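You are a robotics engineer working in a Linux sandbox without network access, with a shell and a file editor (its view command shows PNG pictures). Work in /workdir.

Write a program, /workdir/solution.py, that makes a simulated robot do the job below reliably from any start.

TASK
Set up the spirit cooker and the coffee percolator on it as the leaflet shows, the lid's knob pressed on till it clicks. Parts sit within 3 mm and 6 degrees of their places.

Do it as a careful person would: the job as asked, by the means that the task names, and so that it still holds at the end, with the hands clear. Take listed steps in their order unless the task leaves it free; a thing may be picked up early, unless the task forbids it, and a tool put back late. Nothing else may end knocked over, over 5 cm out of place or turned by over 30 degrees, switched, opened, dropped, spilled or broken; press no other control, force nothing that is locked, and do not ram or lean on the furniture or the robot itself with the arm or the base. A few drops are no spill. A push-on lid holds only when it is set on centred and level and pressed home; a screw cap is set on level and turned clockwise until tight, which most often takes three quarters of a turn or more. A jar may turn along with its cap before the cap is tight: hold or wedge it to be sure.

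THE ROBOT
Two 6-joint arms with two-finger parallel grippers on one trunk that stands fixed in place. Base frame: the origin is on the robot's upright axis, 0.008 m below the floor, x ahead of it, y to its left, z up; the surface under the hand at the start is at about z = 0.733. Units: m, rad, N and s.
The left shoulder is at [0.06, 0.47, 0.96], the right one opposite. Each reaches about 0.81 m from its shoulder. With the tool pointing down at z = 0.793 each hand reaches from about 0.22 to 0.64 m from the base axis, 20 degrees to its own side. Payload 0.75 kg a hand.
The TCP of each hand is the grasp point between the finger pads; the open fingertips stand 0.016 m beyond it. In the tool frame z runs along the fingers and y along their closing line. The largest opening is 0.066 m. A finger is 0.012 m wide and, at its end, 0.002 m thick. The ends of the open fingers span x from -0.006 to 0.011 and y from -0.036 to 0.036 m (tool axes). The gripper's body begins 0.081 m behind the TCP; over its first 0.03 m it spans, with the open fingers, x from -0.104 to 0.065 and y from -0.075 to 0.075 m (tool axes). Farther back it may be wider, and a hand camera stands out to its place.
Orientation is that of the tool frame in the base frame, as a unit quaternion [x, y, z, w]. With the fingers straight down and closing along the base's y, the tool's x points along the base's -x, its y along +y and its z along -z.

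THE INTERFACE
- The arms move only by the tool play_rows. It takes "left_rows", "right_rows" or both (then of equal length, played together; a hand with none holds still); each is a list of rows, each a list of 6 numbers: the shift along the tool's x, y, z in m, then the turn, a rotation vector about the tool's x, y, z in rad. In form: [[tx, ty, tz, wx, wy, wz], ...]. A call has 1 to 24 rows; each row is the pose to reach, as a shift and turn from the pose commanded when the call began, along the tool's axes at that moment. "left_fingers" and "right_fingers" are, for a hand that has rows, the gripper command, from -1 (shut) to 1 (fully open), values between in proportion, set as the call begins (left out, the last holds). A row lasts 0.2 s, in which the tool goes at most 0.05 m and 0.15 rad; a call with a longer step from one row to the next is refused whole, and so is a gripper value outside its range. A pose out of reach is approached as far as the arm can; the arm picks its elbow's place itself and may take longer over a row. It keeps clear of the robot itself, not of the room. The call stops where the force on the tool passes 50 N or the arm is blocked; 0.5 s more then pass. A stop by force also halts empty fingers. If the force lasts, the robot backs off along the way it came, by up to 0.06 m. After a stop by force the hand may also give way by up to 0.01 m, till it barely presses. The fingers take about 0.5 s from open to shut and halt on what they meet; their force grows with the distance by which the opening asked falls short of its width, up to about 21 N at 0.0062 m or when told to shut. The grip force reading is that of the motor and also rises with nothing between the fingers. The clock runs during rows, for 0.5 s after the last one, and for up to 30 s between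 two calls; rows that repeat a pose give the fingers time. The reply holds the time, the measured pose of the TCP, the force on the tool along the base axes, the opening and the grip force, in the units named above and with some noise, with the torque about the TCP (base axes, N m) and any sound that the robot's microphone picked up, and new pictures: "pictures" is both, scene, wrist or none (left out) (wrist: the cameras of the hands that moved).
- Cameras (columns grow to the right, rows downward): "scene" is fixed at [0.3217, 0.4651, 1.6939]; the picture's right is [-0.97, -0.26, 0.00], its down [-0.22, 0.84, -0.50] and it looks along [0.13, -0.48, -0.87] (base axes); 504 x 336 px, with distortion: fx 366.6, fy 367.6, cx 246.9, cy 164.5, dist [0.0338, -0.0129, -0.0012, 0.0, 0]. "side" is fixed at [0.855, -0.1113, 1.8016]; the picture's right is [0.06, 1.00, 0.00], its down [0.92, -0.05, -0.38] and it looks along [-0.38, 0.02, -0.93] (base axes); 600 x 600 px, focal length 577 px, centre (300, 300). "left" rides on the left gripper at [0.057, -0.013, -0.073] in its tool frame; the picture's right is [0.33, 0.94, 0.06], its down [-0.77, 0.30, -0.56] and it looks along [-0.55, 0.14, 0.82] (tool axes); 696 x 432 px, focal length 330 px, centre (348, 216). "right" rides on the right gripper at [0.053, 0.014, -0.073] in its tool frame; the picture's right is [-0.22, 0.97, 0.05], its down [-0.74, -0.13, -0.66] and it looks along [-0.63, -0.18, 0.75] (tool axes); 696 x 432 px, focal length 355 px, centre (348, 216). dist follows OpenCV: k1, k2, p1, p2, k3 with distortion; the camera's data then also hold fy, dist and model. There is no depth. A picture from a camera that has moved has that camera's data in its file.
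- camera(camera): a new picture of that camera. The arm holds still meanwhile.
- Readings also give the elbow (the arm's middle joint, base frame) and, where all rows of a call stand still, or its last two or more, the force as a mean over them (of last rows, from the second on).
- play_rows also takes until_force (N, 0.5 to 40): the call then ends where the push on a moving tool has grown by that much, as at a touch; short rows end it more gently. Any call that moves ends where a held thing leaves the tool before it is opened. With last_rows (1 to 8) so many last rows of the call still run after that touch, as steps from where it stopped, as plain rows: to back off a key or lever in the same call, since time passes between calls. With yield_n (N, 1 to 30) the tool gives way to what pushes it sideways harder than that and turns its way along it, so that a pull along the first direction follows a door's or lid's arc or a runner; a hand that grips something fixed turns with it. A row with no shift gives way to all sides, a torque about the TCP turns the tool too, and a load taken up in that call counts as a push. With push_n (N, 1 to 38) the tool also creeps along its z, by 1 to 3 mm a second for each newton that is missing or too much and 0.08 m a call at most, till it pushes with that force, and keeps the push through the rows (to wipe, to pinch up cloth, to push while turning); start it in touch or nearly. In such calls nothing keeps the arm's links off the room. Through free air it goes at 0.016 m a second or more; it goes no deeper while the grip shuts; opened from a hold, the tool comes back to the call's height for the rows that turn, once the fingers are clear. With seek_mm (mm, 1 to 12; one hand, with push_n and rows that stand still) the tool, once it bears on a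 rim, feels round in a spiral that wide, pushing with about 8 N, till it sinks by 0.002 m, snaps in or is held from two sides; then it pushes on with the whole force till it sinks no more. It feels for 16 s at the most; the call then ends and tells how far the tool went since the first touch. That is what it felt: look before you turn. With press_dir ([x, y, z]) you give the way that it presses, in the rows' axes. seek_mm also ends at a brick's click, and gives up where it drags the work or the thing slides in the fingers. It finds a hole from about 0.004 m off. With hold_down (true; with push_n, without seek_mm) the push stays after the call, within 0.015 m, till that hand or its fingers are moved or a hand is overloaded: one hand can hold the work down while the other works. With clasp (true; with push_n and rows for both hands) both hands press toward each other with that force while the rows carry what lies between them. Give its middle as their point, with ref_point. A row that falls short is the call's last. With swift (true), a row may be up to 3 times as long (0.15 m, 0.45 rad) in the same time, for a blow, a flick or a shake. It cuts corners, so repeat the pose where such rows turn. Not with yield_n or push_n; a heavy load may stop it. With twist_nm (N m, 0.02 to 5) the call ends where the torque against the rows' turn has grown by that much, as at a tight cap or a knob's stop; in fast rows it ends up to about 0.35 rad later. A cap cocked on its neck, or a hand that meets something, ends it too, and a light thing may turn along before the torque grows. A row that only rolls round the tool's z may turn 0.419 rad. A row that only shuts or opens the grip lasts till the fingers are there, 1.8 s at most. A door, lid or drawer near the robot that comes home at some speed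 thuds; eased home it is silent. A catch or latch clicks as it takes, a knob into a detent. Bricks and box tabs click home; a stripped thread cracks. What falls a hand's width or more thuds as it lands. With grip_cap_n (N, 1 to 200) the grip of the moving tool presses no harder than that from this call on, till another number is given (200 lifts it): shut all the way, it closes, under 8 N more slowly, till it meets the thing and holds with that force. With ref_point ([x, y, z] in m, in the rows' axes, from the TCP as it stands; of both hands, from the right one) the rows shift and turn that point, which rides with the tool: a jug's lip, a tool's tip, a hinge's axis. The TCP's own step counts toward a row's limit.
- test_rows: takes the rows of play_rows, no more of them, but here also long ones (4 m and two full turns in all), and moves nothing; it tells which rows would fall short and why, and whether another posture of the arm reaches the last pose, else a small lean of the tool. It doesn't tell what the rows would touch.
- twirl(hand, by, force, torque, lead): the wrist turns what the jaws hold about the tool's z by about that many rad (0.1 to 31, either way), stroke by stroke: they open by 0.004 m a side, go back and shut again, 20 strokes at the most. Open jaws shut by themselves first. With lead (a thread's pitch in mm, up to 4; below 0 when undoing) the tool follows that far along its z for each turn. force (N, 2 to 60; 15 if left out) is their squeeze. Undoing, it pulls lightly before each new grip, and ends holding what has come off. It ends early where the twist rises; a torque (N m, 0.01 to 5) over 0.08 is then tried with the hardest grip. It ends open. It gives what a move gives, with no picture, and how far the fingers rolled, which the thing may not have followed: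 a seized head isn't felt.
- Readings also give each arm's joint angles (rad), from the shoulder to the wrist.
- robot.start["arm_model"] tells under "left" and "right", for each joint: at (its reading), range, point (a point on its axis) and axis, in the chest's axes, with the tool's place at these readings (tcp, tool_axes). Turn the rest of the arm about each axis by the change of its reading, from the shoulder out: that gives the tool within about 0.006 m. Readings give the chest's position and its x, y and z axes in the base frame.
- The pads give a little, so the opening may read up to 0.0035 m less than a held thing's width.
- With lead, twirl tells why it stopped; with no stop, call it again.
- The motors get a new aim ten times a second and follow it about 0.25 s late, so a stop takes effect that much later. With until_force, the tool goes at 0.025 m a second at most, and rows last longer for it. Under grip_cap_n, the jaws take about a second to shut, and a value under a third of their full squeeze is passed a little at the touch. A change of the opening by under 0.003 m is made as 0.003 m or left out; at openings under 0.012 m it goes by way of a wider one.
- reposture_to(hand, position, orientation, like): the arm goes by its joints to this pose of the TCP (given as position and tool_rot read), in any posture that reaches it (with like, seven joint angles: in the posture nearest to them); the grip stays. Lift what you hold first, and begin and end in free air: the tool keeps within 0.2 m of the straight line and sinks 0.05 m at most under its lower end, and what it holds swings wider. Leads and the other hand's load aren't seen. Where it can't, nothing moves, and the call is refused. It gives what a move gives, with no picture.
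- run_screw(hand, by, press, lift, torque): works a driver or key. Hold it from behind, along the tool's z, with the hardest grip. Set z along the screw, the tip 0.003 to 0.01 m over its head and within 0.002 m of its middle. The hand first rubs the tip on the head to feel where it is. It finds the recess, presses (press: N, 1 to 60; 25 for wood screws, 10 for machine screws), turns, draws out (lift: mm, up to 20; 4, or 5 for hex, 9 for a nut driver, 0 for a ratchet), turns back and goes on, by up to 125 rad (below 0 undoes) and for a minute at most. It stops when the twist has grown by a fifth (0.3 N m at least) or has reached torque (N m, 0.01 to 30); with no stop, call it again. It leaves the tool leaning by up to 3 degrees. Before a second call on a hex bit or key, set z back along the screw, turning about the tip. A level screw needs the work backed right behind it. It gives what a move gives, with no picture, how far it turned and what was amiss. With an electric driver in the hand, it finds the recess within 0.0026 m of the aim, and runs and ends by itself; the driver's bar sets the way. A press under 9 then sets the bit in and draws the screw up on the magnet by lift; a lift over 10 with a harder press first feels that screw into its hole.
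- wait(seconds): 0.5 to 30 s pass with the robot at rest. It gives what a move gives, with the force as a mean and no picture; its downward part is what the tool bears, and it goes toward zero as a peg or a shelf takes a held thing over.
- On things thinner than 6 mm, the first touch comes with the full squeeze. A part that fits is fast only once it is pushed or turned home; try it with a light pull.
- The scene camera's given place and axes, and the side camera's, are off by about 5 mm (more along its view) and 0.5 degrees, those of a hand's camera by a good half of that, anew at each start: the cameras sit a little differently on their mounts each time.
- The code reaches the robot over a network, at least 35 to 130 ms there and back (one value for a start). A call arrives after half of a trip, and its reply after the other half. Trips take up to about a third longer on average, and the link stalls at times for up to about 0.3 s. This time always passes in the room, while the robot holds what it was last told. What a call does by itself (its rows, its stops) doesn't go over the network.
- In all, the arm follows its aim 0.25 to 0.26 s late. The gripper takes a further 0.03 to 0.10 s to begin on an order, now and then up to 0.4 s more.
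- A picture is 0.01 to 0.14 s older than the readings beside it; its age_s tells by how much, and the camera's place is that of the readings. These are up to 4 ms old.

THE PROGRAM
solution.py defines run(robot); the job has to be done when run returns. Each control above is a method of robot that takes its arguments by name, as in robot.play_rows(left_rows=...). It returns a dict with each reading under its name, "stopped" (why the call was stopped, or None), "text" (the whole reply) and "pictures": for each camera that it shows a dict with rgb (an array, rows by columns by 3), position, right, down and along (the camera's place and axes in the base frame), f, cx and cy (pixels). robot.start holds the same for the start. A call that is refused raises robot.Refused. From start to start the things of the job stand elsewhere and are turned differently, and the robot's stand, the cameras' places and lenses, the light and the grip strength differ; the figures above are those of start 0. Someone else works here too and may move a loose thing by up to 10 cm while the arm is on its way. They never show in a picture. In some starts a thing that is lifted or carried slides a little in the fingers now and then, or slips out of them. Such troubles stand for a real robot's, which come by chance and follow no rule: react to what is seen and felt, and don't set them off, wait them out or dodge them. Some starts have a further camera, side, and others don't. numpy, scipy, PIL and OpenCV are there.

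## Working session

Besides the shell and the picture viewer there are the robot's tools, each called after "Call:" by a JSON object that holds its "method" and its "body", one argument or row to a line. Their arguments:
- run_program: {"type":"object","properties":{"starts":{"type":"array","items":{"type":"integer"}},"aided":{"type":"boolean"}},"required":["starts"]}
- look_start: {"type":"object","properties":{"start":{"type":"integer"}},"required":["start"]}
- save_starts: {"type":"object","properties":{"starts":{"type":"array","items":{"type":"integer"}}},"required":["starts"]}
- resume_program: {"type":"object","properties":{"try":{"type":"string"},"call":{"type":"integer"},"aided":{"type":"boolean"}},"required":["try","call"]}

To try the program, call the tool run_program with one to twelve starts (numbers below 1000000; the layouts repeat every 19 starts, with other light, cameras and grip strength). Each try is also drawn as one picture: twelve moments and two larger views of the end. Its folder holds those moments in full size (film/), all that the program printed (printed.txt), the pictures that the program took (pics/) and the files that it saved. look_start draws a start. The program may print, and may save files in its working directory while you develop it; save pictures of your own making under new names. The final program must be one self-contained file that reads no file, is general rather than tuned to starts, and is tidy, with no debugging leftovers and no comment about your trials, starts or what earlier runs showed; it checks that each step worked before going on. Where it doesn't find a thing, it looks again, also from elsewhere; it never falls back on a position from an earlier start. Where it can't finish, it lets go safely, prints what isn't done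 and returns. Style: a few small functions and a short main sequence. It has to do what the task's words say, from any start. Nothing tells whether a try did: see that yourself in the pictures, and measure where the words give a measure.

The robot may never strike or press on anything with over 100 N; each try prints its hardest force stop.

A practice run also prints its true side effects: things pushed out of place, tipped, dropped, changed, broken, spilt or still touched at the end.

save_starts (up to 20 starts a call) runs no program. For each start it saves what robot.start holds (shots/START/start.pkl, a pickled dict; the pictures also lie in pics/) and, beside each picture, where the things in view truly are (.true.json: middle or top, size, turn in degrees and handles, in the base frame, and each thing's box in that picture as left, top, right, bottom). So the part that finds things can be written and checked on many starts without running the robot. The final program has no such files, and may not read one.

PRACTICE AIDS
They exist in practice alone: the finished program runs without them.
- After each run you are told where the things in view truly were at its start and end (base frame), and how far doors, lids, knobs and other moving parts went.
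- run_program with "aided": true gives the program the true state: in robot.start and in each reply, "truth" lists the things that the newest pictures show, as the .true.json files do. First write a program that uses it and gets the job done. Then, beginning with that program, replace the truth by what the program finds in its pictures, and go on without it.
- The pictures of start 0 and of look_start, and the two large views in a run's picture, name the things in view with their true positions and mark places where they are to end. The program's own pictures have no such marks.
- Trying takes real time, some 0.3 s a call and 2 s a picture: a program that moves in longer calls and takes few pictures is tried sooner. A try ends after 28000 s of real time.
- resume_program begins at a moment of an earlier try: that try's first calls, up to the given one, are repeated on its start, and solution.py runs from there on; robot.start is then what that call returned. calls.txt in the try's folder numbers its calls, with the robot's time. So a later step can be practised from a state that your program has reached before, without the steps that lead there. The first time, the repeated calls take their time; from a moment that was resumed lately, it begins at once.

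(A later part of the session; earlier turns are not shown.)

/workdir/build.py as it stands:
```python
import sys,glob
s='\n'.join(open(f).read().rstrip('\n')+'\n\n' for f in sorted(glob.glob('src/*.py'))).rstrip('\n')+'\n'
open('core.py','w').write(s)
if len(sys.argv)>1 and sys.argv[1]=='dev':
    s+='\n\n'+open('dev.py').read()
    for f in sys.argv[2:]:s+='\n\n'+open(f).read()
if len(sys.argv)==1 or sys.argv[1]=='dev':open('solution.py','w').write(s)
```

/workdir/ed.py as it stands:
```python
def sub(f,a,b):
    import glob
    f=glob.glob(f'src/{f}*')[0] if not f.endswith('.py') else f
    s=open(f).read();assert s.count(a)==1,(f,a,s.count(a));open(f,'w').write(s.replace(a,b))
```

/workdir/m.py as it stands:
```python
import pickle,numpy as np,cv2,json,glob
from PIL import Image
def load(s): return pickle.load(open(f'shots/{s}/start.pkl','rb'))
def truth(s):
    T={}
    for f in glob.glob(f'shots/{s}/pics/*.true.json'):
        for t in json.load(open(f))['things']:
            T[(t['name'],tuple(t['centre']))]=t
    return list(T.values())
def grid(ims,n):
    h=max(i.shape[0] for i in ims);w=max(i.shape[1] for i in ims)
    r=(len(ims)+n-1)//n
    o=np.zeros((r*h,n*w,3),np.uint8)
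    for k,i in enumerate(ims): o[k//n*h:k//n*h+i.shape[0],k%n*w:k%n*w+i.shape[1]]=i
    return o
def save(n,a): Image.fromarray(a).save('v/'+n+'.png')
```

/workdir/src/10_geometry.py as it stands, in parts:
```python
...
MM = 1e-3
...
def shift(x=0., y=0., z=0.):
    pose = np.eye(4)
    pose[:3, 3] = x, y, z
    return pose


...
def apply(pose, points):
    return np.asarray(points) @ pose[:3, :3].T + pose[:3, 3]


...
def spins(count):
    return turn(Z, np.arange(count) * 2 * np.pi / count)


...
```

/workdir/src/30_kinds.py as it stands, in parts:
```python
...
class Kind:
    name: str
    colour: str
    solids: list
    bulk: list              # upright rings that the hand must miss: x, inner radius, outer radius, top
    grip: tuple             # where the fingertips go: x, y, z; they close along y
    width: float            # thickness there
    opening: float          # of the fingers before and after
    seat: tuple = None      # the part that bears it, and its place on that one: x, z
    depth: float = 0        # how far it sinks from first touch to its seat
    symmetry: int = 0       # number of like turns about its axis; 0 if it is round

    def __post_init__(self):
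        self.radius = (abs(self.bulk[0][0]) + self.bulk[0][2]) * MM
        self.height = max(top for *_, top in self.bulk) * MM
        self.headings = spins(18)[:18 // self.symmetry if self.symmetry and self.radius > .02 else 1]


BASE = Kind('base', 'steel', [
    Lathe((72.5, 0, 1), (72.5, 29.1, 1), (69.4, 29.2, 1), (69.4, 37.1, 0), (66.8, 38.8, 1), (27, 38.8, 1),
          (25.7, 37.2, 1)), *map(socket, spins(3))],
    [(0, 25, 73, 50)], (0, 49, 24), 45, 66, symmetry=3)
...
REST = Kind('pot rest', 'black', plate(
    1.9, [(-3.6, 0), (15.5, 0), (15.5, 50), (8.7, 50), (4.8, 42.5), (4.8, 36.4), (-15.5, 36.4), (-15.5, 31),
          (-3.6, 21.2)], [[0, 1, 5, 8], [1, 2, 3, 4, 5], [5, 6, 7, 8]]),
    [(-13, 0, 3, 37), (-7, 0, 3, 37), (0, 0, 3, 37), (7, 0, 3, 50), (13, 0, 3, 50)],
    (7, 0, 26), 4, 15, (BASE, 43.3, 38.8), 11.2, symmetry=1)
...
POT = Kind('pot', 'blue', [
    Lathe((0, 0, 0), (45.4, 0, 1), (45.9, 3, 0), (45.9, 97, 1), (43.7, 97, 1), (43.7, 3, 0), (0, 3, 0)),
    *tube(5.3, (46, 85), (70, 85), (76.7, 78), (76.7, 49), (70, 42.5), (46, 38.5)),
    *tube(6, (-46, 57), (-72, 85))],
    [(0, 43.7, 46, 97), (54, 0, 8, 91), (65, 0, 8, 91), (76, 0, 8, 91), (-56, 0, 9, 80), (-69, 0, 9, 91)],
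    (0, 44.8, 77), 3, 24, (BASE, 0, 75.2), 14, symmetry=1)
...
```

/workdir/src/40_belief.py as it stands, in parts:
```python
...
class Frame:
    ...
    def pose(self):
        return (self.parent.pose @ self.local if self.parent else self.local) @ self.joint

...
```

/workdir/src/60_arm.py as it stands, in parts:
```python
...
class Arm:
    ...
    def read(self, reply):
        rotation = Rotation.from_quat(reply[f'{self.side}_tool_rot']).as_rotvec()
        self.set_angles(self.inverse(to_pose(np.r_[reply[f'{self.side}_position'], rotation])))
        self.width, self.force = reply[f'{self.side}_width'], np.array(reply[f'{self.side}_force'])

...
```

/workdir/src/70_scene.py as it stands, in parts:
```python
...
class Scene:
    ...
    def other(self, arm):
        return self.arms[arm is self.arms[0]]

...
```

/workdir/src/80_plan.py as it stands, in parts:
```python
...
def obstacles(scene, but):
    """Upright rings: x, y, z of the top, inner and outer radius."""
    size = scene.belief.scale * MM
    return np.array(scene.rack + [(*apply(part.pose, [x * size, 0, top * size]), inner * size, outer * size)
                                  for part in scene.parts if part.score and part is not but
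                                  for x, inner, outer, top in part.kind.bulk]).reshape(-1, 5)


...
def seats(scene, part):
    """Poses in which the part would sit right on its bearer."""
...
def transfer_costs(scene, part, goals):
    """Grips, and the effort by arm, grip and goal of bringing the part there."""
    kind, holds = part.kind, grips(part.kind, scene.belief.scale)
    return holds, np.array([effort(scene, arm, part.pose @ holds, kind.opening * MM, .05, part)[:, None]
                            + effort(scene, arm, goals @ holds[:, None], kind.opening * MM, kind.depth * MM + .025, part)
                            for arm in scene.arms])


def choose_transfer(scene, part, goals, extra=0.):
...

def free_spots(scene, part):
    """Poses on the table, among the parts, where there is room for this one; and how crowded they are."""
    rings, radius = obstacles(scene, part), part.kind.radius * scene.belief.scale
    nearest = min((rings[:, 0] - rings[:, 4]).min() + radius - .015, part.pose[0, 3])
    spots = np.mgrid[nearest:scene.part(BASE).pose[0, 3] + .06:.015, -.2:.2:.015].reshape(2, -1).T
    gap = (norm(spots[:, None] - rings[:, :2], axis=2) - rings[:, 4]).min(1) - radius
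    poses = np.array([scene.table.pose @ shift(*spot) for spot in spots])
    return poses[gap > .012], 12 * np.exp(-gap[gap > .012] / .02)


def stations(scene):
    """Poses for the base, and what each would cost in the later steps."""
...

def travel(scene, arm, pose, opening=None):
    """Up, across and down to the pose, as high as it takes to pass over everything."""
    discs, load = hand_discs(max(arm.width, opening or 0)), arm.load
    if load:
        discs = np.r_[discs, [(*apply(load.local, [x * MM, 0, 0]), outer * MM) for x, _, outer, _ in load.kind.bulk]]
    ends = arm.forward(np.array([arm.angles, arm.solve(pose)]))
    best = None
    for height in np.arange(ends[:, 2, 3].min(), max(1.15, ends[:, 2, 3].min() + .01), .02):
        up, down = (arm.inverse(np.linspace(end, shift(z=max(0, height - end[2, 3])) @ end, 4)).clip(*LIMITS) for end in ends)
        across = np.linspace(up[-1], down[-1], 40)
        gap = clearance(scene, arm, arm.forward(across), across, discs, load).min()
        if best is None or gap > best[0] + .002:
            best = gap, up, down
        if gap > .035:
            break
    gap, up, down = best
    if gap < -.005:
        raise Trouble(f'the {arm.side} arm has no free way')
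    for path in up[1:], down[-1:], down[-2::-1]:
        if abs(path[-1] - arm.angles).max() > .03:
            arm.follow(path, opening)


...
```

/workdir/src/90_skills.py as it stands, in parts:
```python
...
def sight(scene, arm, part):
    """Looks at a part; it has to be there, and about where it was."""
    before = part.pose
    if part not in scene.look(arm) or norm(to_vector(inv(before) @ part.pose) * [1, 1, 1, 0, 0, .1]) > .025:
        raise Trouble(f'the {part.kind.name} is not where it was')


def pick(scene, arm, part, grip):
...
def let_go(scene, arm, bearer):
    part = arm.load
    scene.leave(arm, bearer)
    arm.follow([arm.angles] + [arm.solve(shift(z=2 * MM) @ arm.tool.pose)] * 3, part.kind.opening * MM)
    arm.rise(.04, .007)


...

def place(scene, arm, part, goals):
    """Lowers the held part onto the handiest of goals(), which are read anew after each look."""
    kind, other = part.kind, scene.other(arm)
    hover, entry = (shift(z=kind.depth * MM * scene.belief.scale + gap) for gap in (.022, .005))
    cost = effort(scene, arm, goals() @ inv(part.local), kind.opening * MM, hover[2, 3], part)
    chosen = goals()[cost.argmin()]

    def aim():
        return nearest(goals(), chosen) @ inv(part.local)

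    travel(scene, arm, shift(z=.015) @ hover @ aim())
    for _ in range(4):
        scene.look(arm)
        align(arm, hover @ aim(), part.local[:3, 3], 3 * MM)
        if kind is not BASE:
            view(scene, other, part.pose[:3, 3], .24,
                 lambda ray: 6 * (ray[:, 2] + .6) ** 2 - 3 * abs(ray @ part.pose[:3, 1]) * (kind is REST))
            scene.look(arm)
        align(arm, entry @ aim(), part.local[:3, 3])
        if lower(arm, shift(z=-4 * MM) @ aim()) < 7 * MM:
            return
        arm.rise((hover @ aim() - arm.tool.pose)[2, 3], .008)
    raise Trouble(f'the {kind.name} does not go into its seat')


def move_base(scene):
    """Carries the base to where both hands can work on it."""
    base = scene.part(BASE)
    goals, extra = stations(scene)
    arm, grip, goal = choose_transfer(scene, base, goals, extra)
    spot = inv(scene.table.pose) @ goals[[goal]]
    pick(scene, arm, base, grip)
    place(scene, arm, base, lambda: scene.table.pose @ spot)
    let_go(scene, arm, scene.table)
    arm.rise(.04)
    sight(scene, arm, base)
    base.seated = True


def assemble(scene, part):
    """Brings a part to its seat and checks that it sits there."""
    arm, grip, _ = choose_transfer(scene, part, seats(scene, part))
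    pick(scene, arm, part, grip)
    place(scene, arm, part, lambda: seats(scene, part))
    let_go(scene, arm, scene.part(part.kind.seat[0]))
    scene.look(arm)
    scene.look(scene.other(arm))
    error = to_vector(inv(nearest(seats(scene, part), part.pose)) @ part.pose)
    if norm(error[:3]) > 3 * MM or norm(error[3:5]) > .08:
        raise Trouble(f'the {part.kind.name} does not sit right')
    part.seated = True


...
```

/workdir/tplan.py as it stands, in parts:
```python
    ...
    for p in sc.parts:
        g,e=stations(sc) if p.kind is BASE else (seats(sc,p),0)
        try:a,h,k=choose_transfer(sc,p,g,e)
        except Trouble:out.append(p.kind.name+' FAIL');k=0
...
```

```bash
cd /workdir && python - <<'E'
from ed import sub
s=open('src/80_plan.py').read()
a=s.index("def free_spots");b=s.index("def travel")
s=s[:a]+'''def spots_for(scene, part):
    """Points among the parts, hence on the table, and this part's gap there to each of the others."""
    others = [other for other in scene.parts if other.score and other is not part]
    places = np.array([other.pose[:2, 3] for other in others])
    radii = np.array([{REST: .035, POT: .07}.get(other.kind, other.kind.radius) for other in others])
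    low, high = places.min(0) + [part.kind.radius - .03, 0], [scene.part(BASE).pose[0, 3] + .06, places[:, 1].max()]
    spots = np.mgrid[low[0]:high[0]:.01, low[1]:high[1]:.01].reshape(2, -1).T
    return spots, dict(zip(others, (norm(spots[:, None] - places, axis=2) - radii - part.kind.radius).T))


def crowding(gap):
    return 14 * np.exp(-gap / .02)


def choose_station(scene):
    """Where both hands can work on the base, and the parts that are in the way there."""
    spots, gaps = spots_for(scene, scene.part(BASE))
    cost = sum(crowding(gap).clip(0, None if part.kind is REST else 5) for part, gap in gaps.items())
    for arm in scene.arms:
        fetches_rests = arm.sign * max((part.pose[1, 3] for part in gaps if part.kind is REST), key=abs) > 0
        cost += (2000 if fetches_rests else 700) * (norm(spots - arm.shoulder[:2], axis=1) - .55).clip(0) ** 2
    best = cost.argmin()
    return spots[best], [part for part, gap in gaps.items() if crowding(gap[best]) > 5 and part.kind is not REST]


def side_spots(scene, part, station):
    """Poses on the table for a part that has to make room, and their costs."""
    spots, gaps = spots_for(scene, part)
    cost = sum(map(crowding, gaps.values())) + 5 * norm(spots - part.pose[:2, 3], axis=1)
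    cost += crowding(norm(spots - station, axis=1) - BASE.radius - part.kind.radius - .03)
    best = cost.argsort()[:40:8]
    turns = spins(24)
    return np.concatenate([shift(*spot) @ turns for spot in spots[best]]), cost[best].repeat(len(turns))


def station_turns(scene, station):
    """Poses on the table for the base, and what each costs when the rests go in."""
    poses = shift(*station) @ spins(24)
    sockets = scene.table.pose @ poses @ shift(REST.seat[1] * MM, 0, REST.seat[2] * MM)
    cost = sum(transfer_costs(scene, part, sockets)[1].min((0, 1)).clip(0, 30) for part in scene.parts if part.kind is REST)
    return poses, np.tile(cost.reshape(3, 8).mean(0), 3)


'''+s[b:]
open('src/80_plan.py','w').write(s)
s=open('src/90_skills.py').read()
a=s.index("def move_base");b=s.index("def assemble")
s=s[:a]+'''def carry(scene, part, spots, costs):
    """Moves a part to the best of some poses on the table."""
    arm, grip, best = choose_transfer(scene, part, scene.table.pose @ spots, costs)
    pick(scene, arm, part, grip)
    place(scene, arm, part, lambda: scene.table.pose @ spots[[best]], 0)
    let_go(scene, arm, scene.table)
    sight(scene, arm, part)


def move_base(scene):
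    """Carries the base to where both hands can work on it."""
    station, in_the_way = choose_station(scene)
    for part in in_the_way:
        carry(scene, part, *side_spots(scene, part, station))
    carry(scene, scene.part(BASE), *station_turns(scene, station))
    scene.part(BASE).seated = True


'''+s[b:]
open('src/90_skills.py','w').write(s)
sub('90',"def place(scene, arm, part, goals):","def place(scene, arm, part, goals, depth):")
sub('90',"shift(z=kind.depth * MM * scene.belief.scale + gap)","shift(z=depth + gap)")
sub('90',"        if kind is not BASE:\n","        if depth:\n")
sub('90',"lambda: seats(scene, part))","lambda: seats(scene, part), part.kind.depth * MM * scene.belief.scale)")
s=open('src/30_kinds.py').read()
import re
s=s.replace("x, inner radius, outer radius, top","x, y, top, inner and outer radius")
def f(m):
    return '(%s, 0, %s, %s, %s)'%(m[1],m[4],m[2],m[3])
s=re.sub(r'\((-?\d+), ([\d.]+), (\d+), (\d+)\)',f,s)
s=s.replace("[(0, 0, 50, 25, 73)], (0, 49","[(0, 0, 39, 25, 73)] + [(*apply(spin, (x, 0, 50)), 0, 7) for spin in spins(3) for x in (41, 49, 57)],\n    (0, 49").replace("self.bulk[0][2]","self.bulk[0][4]").replace("max(top for *_, top in self.bulk)","max(ring[2] for ring in self.bulk)")
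open('src/30_kinds.py','w').write(s)
sub('80',"""[(*apply(part.pose, [x * size, 0, top * size]), inner * size, outer * size)
                                  for part in scene.parts if part.score and part is not but
                                  for x, inner, outer, top in part.kind.bulk])""","""[(*apply(part.pose, ring[:3]), *ring[3:])
                                  for part in scene.parts if part.score and part is not but
                                  for ring in np.array(part.kind.bulk) * size])""")
sub('80',"[(*apply(load.local, [x * MM, 0, 0]), outer * MM) for x, _, outer, _ in load.kind.bulk]","[(*apply(load.local, [x, y, 0]), outer) for x, y, *_, outer in np.array(load.kind.bulk) * MM]")
sub('tplan.py',"""        g,e=stations(sc) if p.kind is BASE else (seats(sc,p),0)
""","""        if p.kind is BASE:
            st,way=choose_station(sc)
            for w in way:
                g,e=side_spots(sc,w,st);a,h,k=choose_transfer(sc,w,sc.table.pose@g,e);w.local=g[k];out.append('[%s %s]'%(w.kind.name,g[k][:2,3].round(2)))
            g,e=station_turns(sc,st);g=sc.table.pose@g
        else:g,e=seats(sc,p),0
""")
E
python build.py dev; export OMP_NUM_THREADS=1; python tplan.py "range(10)" >v/p1 & python tplan.py "range(10,19)" >v/p2; wait; cat v/p1 v/p2 | sed 's/rest //g'
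```

```text
0 [ 0.43 -0.  ] [burner [ 0.65 -0.27]] [knob [ 0.37 -0.17]] base r0.5/1.2 burn r0.3/3.5 l0.1/1.2 l0.2/1.3 l0.4/1.6 shie l0.0/0.2 pot r0.2/0.2 stem r0.5/2.8 bask r0.3/1.9 lid r0.3/1.2 knob r0.3/2.3 1s
1 [0.45 0.02] base r0.1/0.3 burn r0.3/3.5 l0.0/0.9 l0.1/1.2 l0.4/1.5 shie r0.0/0.2 pot l0.1/0.2 stem r0.4/2.7 bask l0.3/2.2 lid r0.4/1.6 knob r0.4/2.7 1s
2 [ 0.36 -0.  ] [basket [ 0.33 -0.23]] base r0.3/0.8 burn l0.0/2.7 l0.1/2.8 l0.0/4.5 l0.2/1.1 shie l0.0/0.2 pot r0.3/0.5 stem r0.2/1.4 bask r0.1/1.5 lid r0.3/1.2 knob l0.2/1.9 1s
3 [ 0.41 -0.  ] [basket [ 0.28 -0.39]] base r0.0/0.2 burn r0.1/2.9 l0.0/1.7 l0.1/0.9 l0.3/1.8 shie r0.0/0.2 pot l0.2/0.3 stem r0.3/1.9 bask r0.2/2.4 lid r0.2/1.0 knob l0.3/2.3 1s
4 [ 0.35 -0.  ] [knob [0.51 0.25]] base r0.0/0.1 burn r0.0/2.6 l0.0/1.0 l0.0/1.8 l0.2/0.9 shie r0.0/0.2 pot l0.0/0.0 stem r0.2/1.2 bask r0.1/1.4 lid r0.1/0.7 knob l0.1/1.9 1s
5 [ 0.38 -0.01] [stem [ 0.29 -0.31]] base r0.2/0.3 burn l0.1/2.9 l0.0/2.3 l0.0/3.5 l0.3/1.3 shie l0.0/0.2 pot r0.0/0.0 stem r0.2/1.6 bask r0.1/1.7 lid r0.1/0.8 knob r0.1/1.8 1s
6 [ 0.36 -0.02] [knob [ 0.31 -0.23]] base l0.2/0.4 burn l0.1/2.9 l0.0/0.8 l0.0/1.2 l0.3/1.3 shie l0.0/0.2 pot r0.1/0.1 stem r0.1/1.3 bask r0.1/1.6 lid r0.0/0.8 knob r0.0/1.7 1s
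7 [ 0.28 -0.07] base l0.3/0.7 burn l0.1/2.8 l0.2/3.9 l0.3/1.9 l0.3/3.2 shie l0.0/0.1 pot r0.0/0.0 stem r0.1/0.9 bask r0.0/1.2 lid r0.0/0.6 knob l0.4/2.5 1s
8 [ 0.4  -0.01] [burner [ 0.5  -0.44]] base r0.2/0.4 burn r0.0/2.9 l0.0/1.6 l0.1/1.2 l0.4/1.6 shie r0.0/0.2 pot r0.0/0.0 stem l0.3/2.2 bask r0.2/1.9 lid r0.2/1.0 knob r0.2/1.9 1s
9 [ 0.41 -0.06] [burner [ 0.37 -0.62]] base r0.0/0.1 burn r0.0/2.6 l0.4/2.2 l0.6/2.6 pot FAIL shie l0.0/0.2 pot r0.0/0.0 stem r0.1/0.9 bask r0.0/1.3 lid r0.0/0.7 knob r0.2/2.0 1s
10 [0.39 0.02] [basket [0.53 0.18]] base r0.5/1.4 burn r0.1/3.0 l0.0/0.7 l0.0/1.2 l0.2/1.0 shie r0.0/0.2 pot l0.1/0.1 stem r0.3/1.7 bask l0.1/1.3 lid r0.2/1.2 knob r0.3/2.3 1s
11 [ 0.36 -0.01] [burner [ 0.32 -0.27]] base r0.0/0.1 burn r0.0/2.6 l0.0/1.1 l0.0/0.9 l0.3/1.2 shie l0.0/0.2 pot r0.0/0.0 stem r0.2/1.2 bask r0.1/1.3 lid r0.1/0.8 knob l0.2/1.9 1s
12 [0.36 0.06] [burner [0.51 0.21]] base l0.4/1.2 burn l0.0/2.6 l0.0/1.2 l0.0/0.7 l0.0/0.8 shie l0.1/0.4 pot r0.2/0.2 stem r0.4/2.0 bask r0.3/2.1 lid r0.3/1.3 knob r0.4/2.4 1s
13 [0.42 0.04] [burner [0.68 0.33]] [knob [ 0.37 -0.21]] base r0.5/1.5 burn l0.3/3.5 l0.0/1.6 l0.0/1.1 l0.2/1.0 shie r0.0/0.2 pot l0.0/0.0 stem r0.5/2.8 bask r0.4/2.8 lid r0.4/1.5 knob r0.4/2.7 1s
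14 [ 0.39 -0.  ] [pot [ 0.36 -0.38]] [knob [0.61 0.35]] base r0.4/0.8 burn l0.1/2.8 l0.0/1.1 l0.0/1.4 l0.3/1.2 shie r0.0/0.2 pot r0.0/0.0 stem l0.3/1.4 bask r0.2/1.4 lid r0.2/0.9 knob l0.2/1.9 1s
15 [ 0.36 -0.02] [basket [ 0.6  -0.46]] [knob [ 0.44 -0.18]] base r0.4/0.9 burn r0.0/2.6 l0.2/3.0 l0.0/0.8 l0.3/1.2 shie l0.0/0.2 pot r0.0/0.0 stem r0.1/1.1 bask r0.1/1.3 lid r0.1/0.7 knob r0.1/1.7 1s
16 [0.38 0.03] [burner [ 0.34 -0.32]] base r0.3/0.7 burn r0.2/3.2 l0.0/0.7 l0.0/1.2 l0.1/0.9 shie r0.0/0.2 pot l0.0/0.0 stem r0.4/2.1 bask r0.3/2.0 lid r0.3/1.3 knob r0.3/2.2 1s
17 [ 0.36 -0.04] base r0.0/0.1 burn l0.1/3.0 l0.0/3.6 l0.1/1.3 l0.4/1.6 shie r0.0/0.2 pot r0.4/0.7 stem r0.1/1.2 bask r0.1/1.6 lid r0.1/0.9 knob r0.3/2.0 1s
18 [0.38 0.01] [burner [ 0.47 -0.17]] base r0.2/0.4 burn r0.1/2.8 l0.1/4.4 l0.0/0.8 l0.2/1.2 shie l0.0/0.2 pot r0.0/0.0 stem r0.3/1.6 bask r0.2/1.9 lid r0.2/1.0 knob r0.2/2.1 1s
```

Call:
{"method": "run_program", "body": {
  "starts": [1],
  "aided": true
}}

```text
start 1: the program ran to its end; ended at 98 s after 61 calls; force stops 0; side effects: none; picture: runs/009_start1/film.png
truly, at the start (base frame, m): spirit cooker base middle [0.543, -0.134, 0.754], turned -56.0 degrees; brass spirit burner middle [0.316, -0.51, 0.75], turned -86.0 degrees; pot rest middle [0.285, 0.13, 0.762], turned 20.0 degrees; pot rest middle [0.31, 0.065, 0.762], turned 7.0 degrees; pot rest middle [0.296, 0.016, 0.762], turned -10.0 degrees; orange wind shield middle [0.525, -0.479, 0.762], turned -171.0 degrees; blue percolator pot middle [0.544, 0.165, 0.778], turned 58.0 degrees; percolator stem middle [0.35, -0.339, 0.773], turned 4.0 degrees; percolator basket middle [0.341, -0.086, 0.748], turned -49.0 degrees; percolator lid middle [0.445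, -0.644, 0.747], turned -139.0 degrees; amber lid knob middle [0.477, -0.329, 0.74], turned -64.0 degrees
truly, at the end (base frame, m): spirit cooker base middle [0.543, -0.134, 0.754], turned -56.0 degrees; brass spirit burner middle [0.316, -0.51, 0.75], turned -86.0 degrees; pot rest middle [0.285, 0.13, 0.762], turned 20.0 degrees; pot rest middle [0.31, 0.065, 0.762], turned 7.0 degrees; pot rest middle [0.296, 0.016, 0.762], turned -10.0 degrees; orange wind shield middle [0.525, -0.479, 0.762], turned -171.0 degrees; blue percolator pot middle [0.296, -0.207, 0.778], turned 67.0 degrees; percolator stem middle [0.35, -0.339, 0.773], turned 4.0 degrees; percolator basket middle [0.341, -0.086, 0.748], turned -49.0 degrees; percolator lid middle [0.445, -0.644, 0.747], turned -139.0 degrees; amber lid knob middle [0.477, -0.329, 0.74], turned -64.0 degrees
no hand can carry the base to its place
no hand can carry the base to its place
no hand can carry the base to its place
no hand can carry the base to its place
```

```bash
cd /workdir; D=$(ls -d runs/* | tail -1); wc $D/out.txt; head -150 $D/out.txt | cut -c1-170
```

```text
 136 1488 8240 runs/009_start1/out.txt
start
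survey  call 0
   . 1 2.4 r 9 [349.6, -448.9, 1020.5] [5.6, -0.3, 2.0] w 65.9
view left call 1
   . 2 5.9 l 14 [417.8, 139.8, 1015.6] [-1.2, -0.5, -3.2] w 65.9
  look 0 left call 3 6.6s scale 1.0153 table 0.7332 missing ['base', 'burner', 'pot rest', 'wind shield', 'stem', 'lid', 'knob']
      rest2 ok 0.82/162 step[-0.7, -0.7, -2.8] 2.9deg d[9.0, 1.0, 5.0] tilt 0/0
      basket8 ok 0.74/633 step[0.3, 1.1, 1.8] 0.1deg d[9.0, 2.0, 5.0] tilt 0/0
      rest3 ok 0.70/117 step[0.2, 0.3, 0.0] 0.3deg d[8.0, -0.0, 5.0] tilt 0/0
      pot6 ok 0.66/999 step[-1.5, -2.0, 0.4] 2.1deg d[0.0, -11.0, 5.0] tilt 0/0
   . 4 16.1 l 14 [342.9, 456.0, 1021.1] [5.5, -1.1, 1.9] w 65.9
   . 5 17.3 l 3 [341.8, 456.8, 1019.6] [0.5, 0.8, 1.2] w 65.9
view right call 5
   . 6 20.9 r 15 [397.1, -180.4, 1020.6] [-5.5, -5.6, -3.3] w 65.9
  look 1 right call 7 6.5s scale 1.0164 table 0.7304 missing ['burner', 'wind shield', 'stem', 'lid', 'knob']
      pot6 ok 0.65/299 step[4.3, -13.9, -7.7] 1.4deg d[-5.0, -14.0, 2.0] tilt 0/0
      basket8 ok 0.70/674 step[2.3, -7.1, 0.9] 0.6deg d[3.0, -1.0, 2.0] tilt 0/0
      rest2 ok 0.65/162 step[-0.8, -0.4, 0.0] 0.9deg d[2.0, -2.0, 2.0] tilt 0/0
      rest3 ok 0.74/168 step[-0.4, 0.3, 0.0] 0.5deg d[2.0, -3.0, 2.0] tilt 0/0
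      base0 ok 0.80/1551 step[-0.5, 0.1, 1.3] 0.4deg d[1.0, -1.0, 2.0] tilt 0/0
      rest4 ok 0.69/168 step[0.1, -0.1, -0.1] 1.7deg d[0.0, -0.0, 2.0] tilt 0/0
view right call 7
   . 8 30.6 r 12 [403.1, -426.2, 1021.5] [6.7, 1.3, 1.1] w 65.9
  look 2 right call 9 2.0s scale 1.0164 table 0.7309 missing []
      stem7 ok 0.92/369 step[0.0, -0.3, 1.2] 0.2deg d[1.0, -2.0, 3.0] tilt 0/0
      lid9 ok 0.91/427 step[0.1, -0.3, -0.3] 0.1deg d[-0.0, -1.0, 2.0] tilt 0/0
      knob10 ok 0.86/101 step[-0.0, -0.0, 0.0] 0.0deg d[1.0, -2.0, 3.0] tilt 0/0
      burner1 ok 0.81/772 step[-0.2, 1.0, 0.0] 0.1deg d[1.0, -2.0, 2.0] tilt 0/0
      shield5 ok 0.82/922 step[-0.0, -0.2, -0.3] 0.0deg d[1.0, -2.0, 2.0] tilt 0/0
move_base  call 9
choose_transfer pot call 9
 => left lean 0.80 0.1s
pick left pot call 9
   . 10 36.7 l 15 [578.2, 175.8, 886.5] [-7.4, 2.2, 0.0] w 65.9
  look 3 left call 11 0.1s scale 1.0172 table 0.7289 missing []
      base0 ok 0.75/1271 step[-6.5, -5.3, 2.3] 1.1deg d[4.0, -2.0, 0.0] tilt 0/0
      shield5 ok 0.91/299 step[-0.7, 1.5, -0.1] 0.3deg d[0.0, -5.0, 0.0] tilt 0/0
      pot6 ok 0.77/954 step[0.2, 0.0, -1.1] 0.2deg d[0.0, -13.0, 0.0] tilt 0/0
      stem7 ok 0.73/121 step[0.2, 0.2, -0.2] 0.0deg d[3.0, -2.0, 1.0] tilt 0/0
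      basket8 ok 0.75/618 step[0.2, -0.8, -0.1] 0.0deg d[6.0, -1.0, 1.0] tilt 0/0
   . 12 38.4 l 1 [584.5, 167.7, 869.6] [-6.9, 2.5, 0.9] w 24.3
align left call 12
   . 13 39.3 l 1 [585.8, 168.4, 853.0] [-4.6, 1.3, 0.7] w 24.3
   . 14 40.1 l 1 [584.5, 168.2, 850.7] [1.4, -0.3, 2.8] w 24.3
 => align [0.9, -0.5, 1.0] rot [-1.0, -0.0, 3.0] q [-0.3   0.86  1.12 -0.87  1.04  1.58]
  look 4 left call 15 0.1s scale 1.0159 table 0.7311 missing []
      base0 ok 0.63/236 step[-1.0, 0.6, -0.4] 0.2deg d[3.0, -2.0, 3.0] tilt 0/0
      pot6 ok 0.80/1555 step[-0.4, -0.4, -0.0] 0.1deg d[-0.0, -13.0, 2.0] tilt 0/0
      stem7 ok 0.77/236 step[1.6, -0.5, -0.1] 0.1deg d[2.0, -2.0, 3.0] tilt 0/0
      basket8 ok 0.75/216 step[0.0, -0.1, 0.1] 0.0deg d[5.0, -0.0, 3.0] tilt 0/0
      burner1 ok 0.69/214 step[0.9, -0.5, 0.6] 0.1deg d[-0.0, -2.0, 3.0] tilt 0/0
align left call 15
   . 16 41.3 l 1 [583.9, 168.2, 849.9] [1.5, -0.8, 1.1] w 24.3
   . 17 42.1 l 1 [581.3, 169.4, 846.2] [4.0, -2.3, 0.4] w 24.3
   . 18 42.8 l 1 [581.6, 170.2, 845.7] [-3.2, 0.7, -1.4] w 24.3
   . 19 43.7 l 1 [582.4, 169.7, 848.0] [-2.6, -0.1, -1.3] w 24.3
 => align [-0.8, 0.3, -1.5] rot [4.0, -4.0, -8.0] q [-0.3   0.86  1.13 -0.88  1.04  1.59]
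lower left call 19
   . 20 44.7 l 2 [584.9, 169.5, 845.9] [-1.3, 0.2, 1.3] w 24.3
   . 21 45.7 l 2 [584.2, 168.4, 841.0] [1.2, 0.4, 2.9] w 24.3
   . 22 46.7 l 2 [582.8, 168.6, 835.4] [1.6, -0.5, 1.7] w 24.3
   . 23 47.7 l 2 [583.2, 169.3, 829.4] [2.0, 0.9, 2.0] w 24.3
   . 24 48.7 l 2 [582.3, 169.2, 823.7] [0.6, -0.2, 1.6] w 24.3
   . 25 49.7 l 2 [582.0, 169.3, 818.4] [-7.7, 1.7, 3.8] w 24.5
 => lower [-0.9, 0.2, -1.5] rot [6.0, 2.0, -8.0] q [-0.3   0.91  1.13 -0.9   1.01  1.63]
align left call 25
 => align [-0.9, 0.2, -1.5] rot [6.0, 2.0, -8.0] q [-0.3   0.91  1.13 -0.9   1.01  1.63]
   . 26 51.3 l 4 [584.3, 168.8, 818.6] [0.2, 0.1, 3.2] w 4.6
   . 27 52.7 l 4 [581.4, 171.1, 833.5] [5.3, -2.0, -5.6] w 4.5
place left pot call 27
   . 28 53.9 l 3 [580.9, 171.4, 933.3] [0.5, -1.4, -5.8] w 4.5
   . 29 57.2 l 14 [343.0, -178.7, 931.2] [-5.4, 12.1, -2.7] w 4.5
   . 30 58.4 l 3 [342.2, -184.6, 851.9] [0.3, -2.9, 0.1] w 4.5
  look 5 left call 31 0.1s scale 1.0163 table 0.7314 missing []
      base0 ok 0.64/956 step[0.8, 0.1, -2.0] 0.2deg d[3.0, -2.0, 3.0] tilt 0/0
      pot6 ok 0.47/1030 step[-0.8, -4.7, 1.9] 3.0deg d[5.0, -17.0, 1.0] tilt 2/5
align left call 31
   . 32 59.6 l 1 [342.6, -179.9, 830.2] [-0.5, -0.8, 0.0] w 4.5
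   . 33 60.4 l 1 [342.2, -178.1, 825.9] [2.5, -7.9, -3.7] w 4.5
   . 34 61.3 l 1 [342.0, -178.5, 825.9] [0.9, -3.7, -4.9] w 4.5
   . 35 62.1 l 1 [342.5, -178.6, 826.2] [2.5, -6.0, -6.2] w 4.5
   . 36 62.9 l 1 [342.7, -180.9, 834.2] [1.0, -0.6, -6.5] w 4.5
 => align [-0.9, -0.2, -1.4] rot [4.0, 2.0, -3.0] q [-1.21  1.02  0.85  0.38  0.54 -0.43]
align left call 36
   . 37 63.6 l 1 [345.3, -183.6, 837.8] [0.3, -1.9, 0.1] w 4.5
   . 38 64.4 l 1 [344.0, -180.3, 820.8] [-0.5, 2.8, -0.4] w 4.5
 => align [0.6, -0.2, 2.1] rot [-1.0, -0.0, -7.0] q [-1.21  1.05  0.85  0.41  0.52 -0.46]
lower left call 38
   . 39 65.4 l 2 [342.6, -179.6, 814.1] [-2.5, 9.4, 0.1] w 4.5
   . 40 66.4 l 2 [343.5, -181.6, 814.2] [-3.1, 9.4, 3.9] w 4.5
   . 41 67.4 l 2 [343.8, -181.9, 814.3] [-3.9, 9.9, 6.1] w 4.5
 => lower [1.0, -1.8, 4.4] rot [1.0, -9.0, 3.0] q [-1.22  1.06  0.85  0.42  0.5  -0.47]
let_go left call 41
   . 42 69.8 l 4 [343.7, -181.8, 814.2] [-2.2, 4.9, 1.4] w 24.5
   . 43 71.6 l 6 [341.9, -181.0, 840.1] [-0.1, -0.9, -3.3] w 24.5
  look 6 left call 44 0.1s scale 1.0185 table 0.7311 missing []
      base0 ok 0.75/1083 step[0.3, 0.0, 0.1] 0.2deg d[2.0, -4.0, 3.0] tilt 0/0
      shield5 ok 0.93/383 step[3.6, 1.2, -0.9] 0.5deg d[-1.0, -5.0, 3.0] tilt 0/0
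      pot6 ok 0.74/1572 step[-3.1, -3.6, -0.8] 0.8deg d[-1.0, -13.0, 3.0] tilt 0/0
      knob10 ok 0.81/145 step[-0.5, 1.0, -0.4] 0.1deg d[0.0, -4.0, 3.0] tilt 0/0
choose_transfer base call 44
TROUBLE in choose_transfer no hand can carry the base to its place
TROUBLE in move_base no hand can carry the base to its place
   . 45 73.7 l 4 [341.9, -181.5, 843.1] [1.0, -6.0, -3.1] w 34.6
   . 46 74.9 l 3 [341.9, -181.8, 880.9] [0.6, -0.2, -3.8] w 34.6
   . 47 76.3 r 4 [402.3, -426.9, 1022.0] [6.7, 0.9, 0.3] w 65.9
   . 48 77.5 r 3 [401.5, -427.4, 1060.1] [0.8, 0.3, -2.8] w 65.9
survey  call 48
move_base  call 48
choose_transfer base call 48
TROUBLE in choose_transfer no hand can carry the base to its place
TROUBLE in move_base no hand can carry the base to its place
   . 49 79.0 l 4 [341.0, -182.5, 884.5] [0.7, 0.3, -2.4] w 44.5
   . 50 80.2 l 3 [341.7, -183.1, 923.5] [0.0, -0.8, -3.1] w 44.5
   . 51 81.6 r 4 [401.5, -427.4, 1060.6] [0.9, -0.1, -3.8] w 65.9
   . 52 82.8 r 3 [400.2, -427.2, 1102.0] [-7.2, -0.9, -4.3] w 65.9
survey  call 52
move_base  call 52
choose_transfer base call 52
TROUBLE in choose_transfer no hand can carry the base to its place
TROUBLE in move_base no hand can carry the base to its place
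   . 53 84.3 l 4 [341.5, -183.2, 924.4] [0.0, -0.7, -3.1] w 54.6
   . 54 85.5 l 3 [341.1, -183.8, 958.5] [0.9, 0.0, -2.9] w 54.6
   . 55 86.9 r 4 [399.9, -427.1, 1102.6] [-6.3, -1.1, -4.8] w 65.9
   . 56 88.0 r 3 [400.0, -426.8, 1141.5] [-6.7, -0.8, -4.5] w 65.9
survey  call 56
move_base  call 56
choose_transfer base call 56
TROUBLE in choose_transfer no hand can carry the base to its place
TROUBLE in move_base no hand can carry the base to its place
   . 57 89.8 l 4 [340.9, -183.7, 963.1] [0.1, -1.3, -2.3] w 64.5
   . 58 91.0 l 3 [339.1, -181.6, 1001.8] [-2.3, 4.3, -0.7] w 64.5
   . 59 92.4 r 4 [400.1, -426.8, 1141.7] [-7.0, -0.8, -5.8] w 65.9
   . 60 93.5 r 3 [428.8, -422.8, 1175.9] [-7.6, -0.6, -6.9] w 65.9
   . 61 98.5 l 21 [343.9, 456.1, 1018.3] [4.6, -0.7, 0.2] w 64.5
END real 82s cpu 18s
```

```bash
cd /workdir && ls && wc -l src/* dev.py
```

```text
ba0.pkl
ba0.py
build.py
core.py
dev.py
ed.py
lib0.py
m.py
old
pics
runs
shots
shp.py
solution.py
src
start0
t2.py
t5.py
t7.py
t8.py
tplan.py
v
vis0.py
x_mot.py
x_survey.py
   74 src/10_geometry.py
   81 src/20_solids.py
   61 src/30_kinds.py
   68 src/40_belief.py
  102 src/50_picture.py
  126 src/60_arm.py
  168 src/70_scene.py
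  185 src/80_plan.py
  157 src/90_skills.py
   88 dev.py
 1110 total
```

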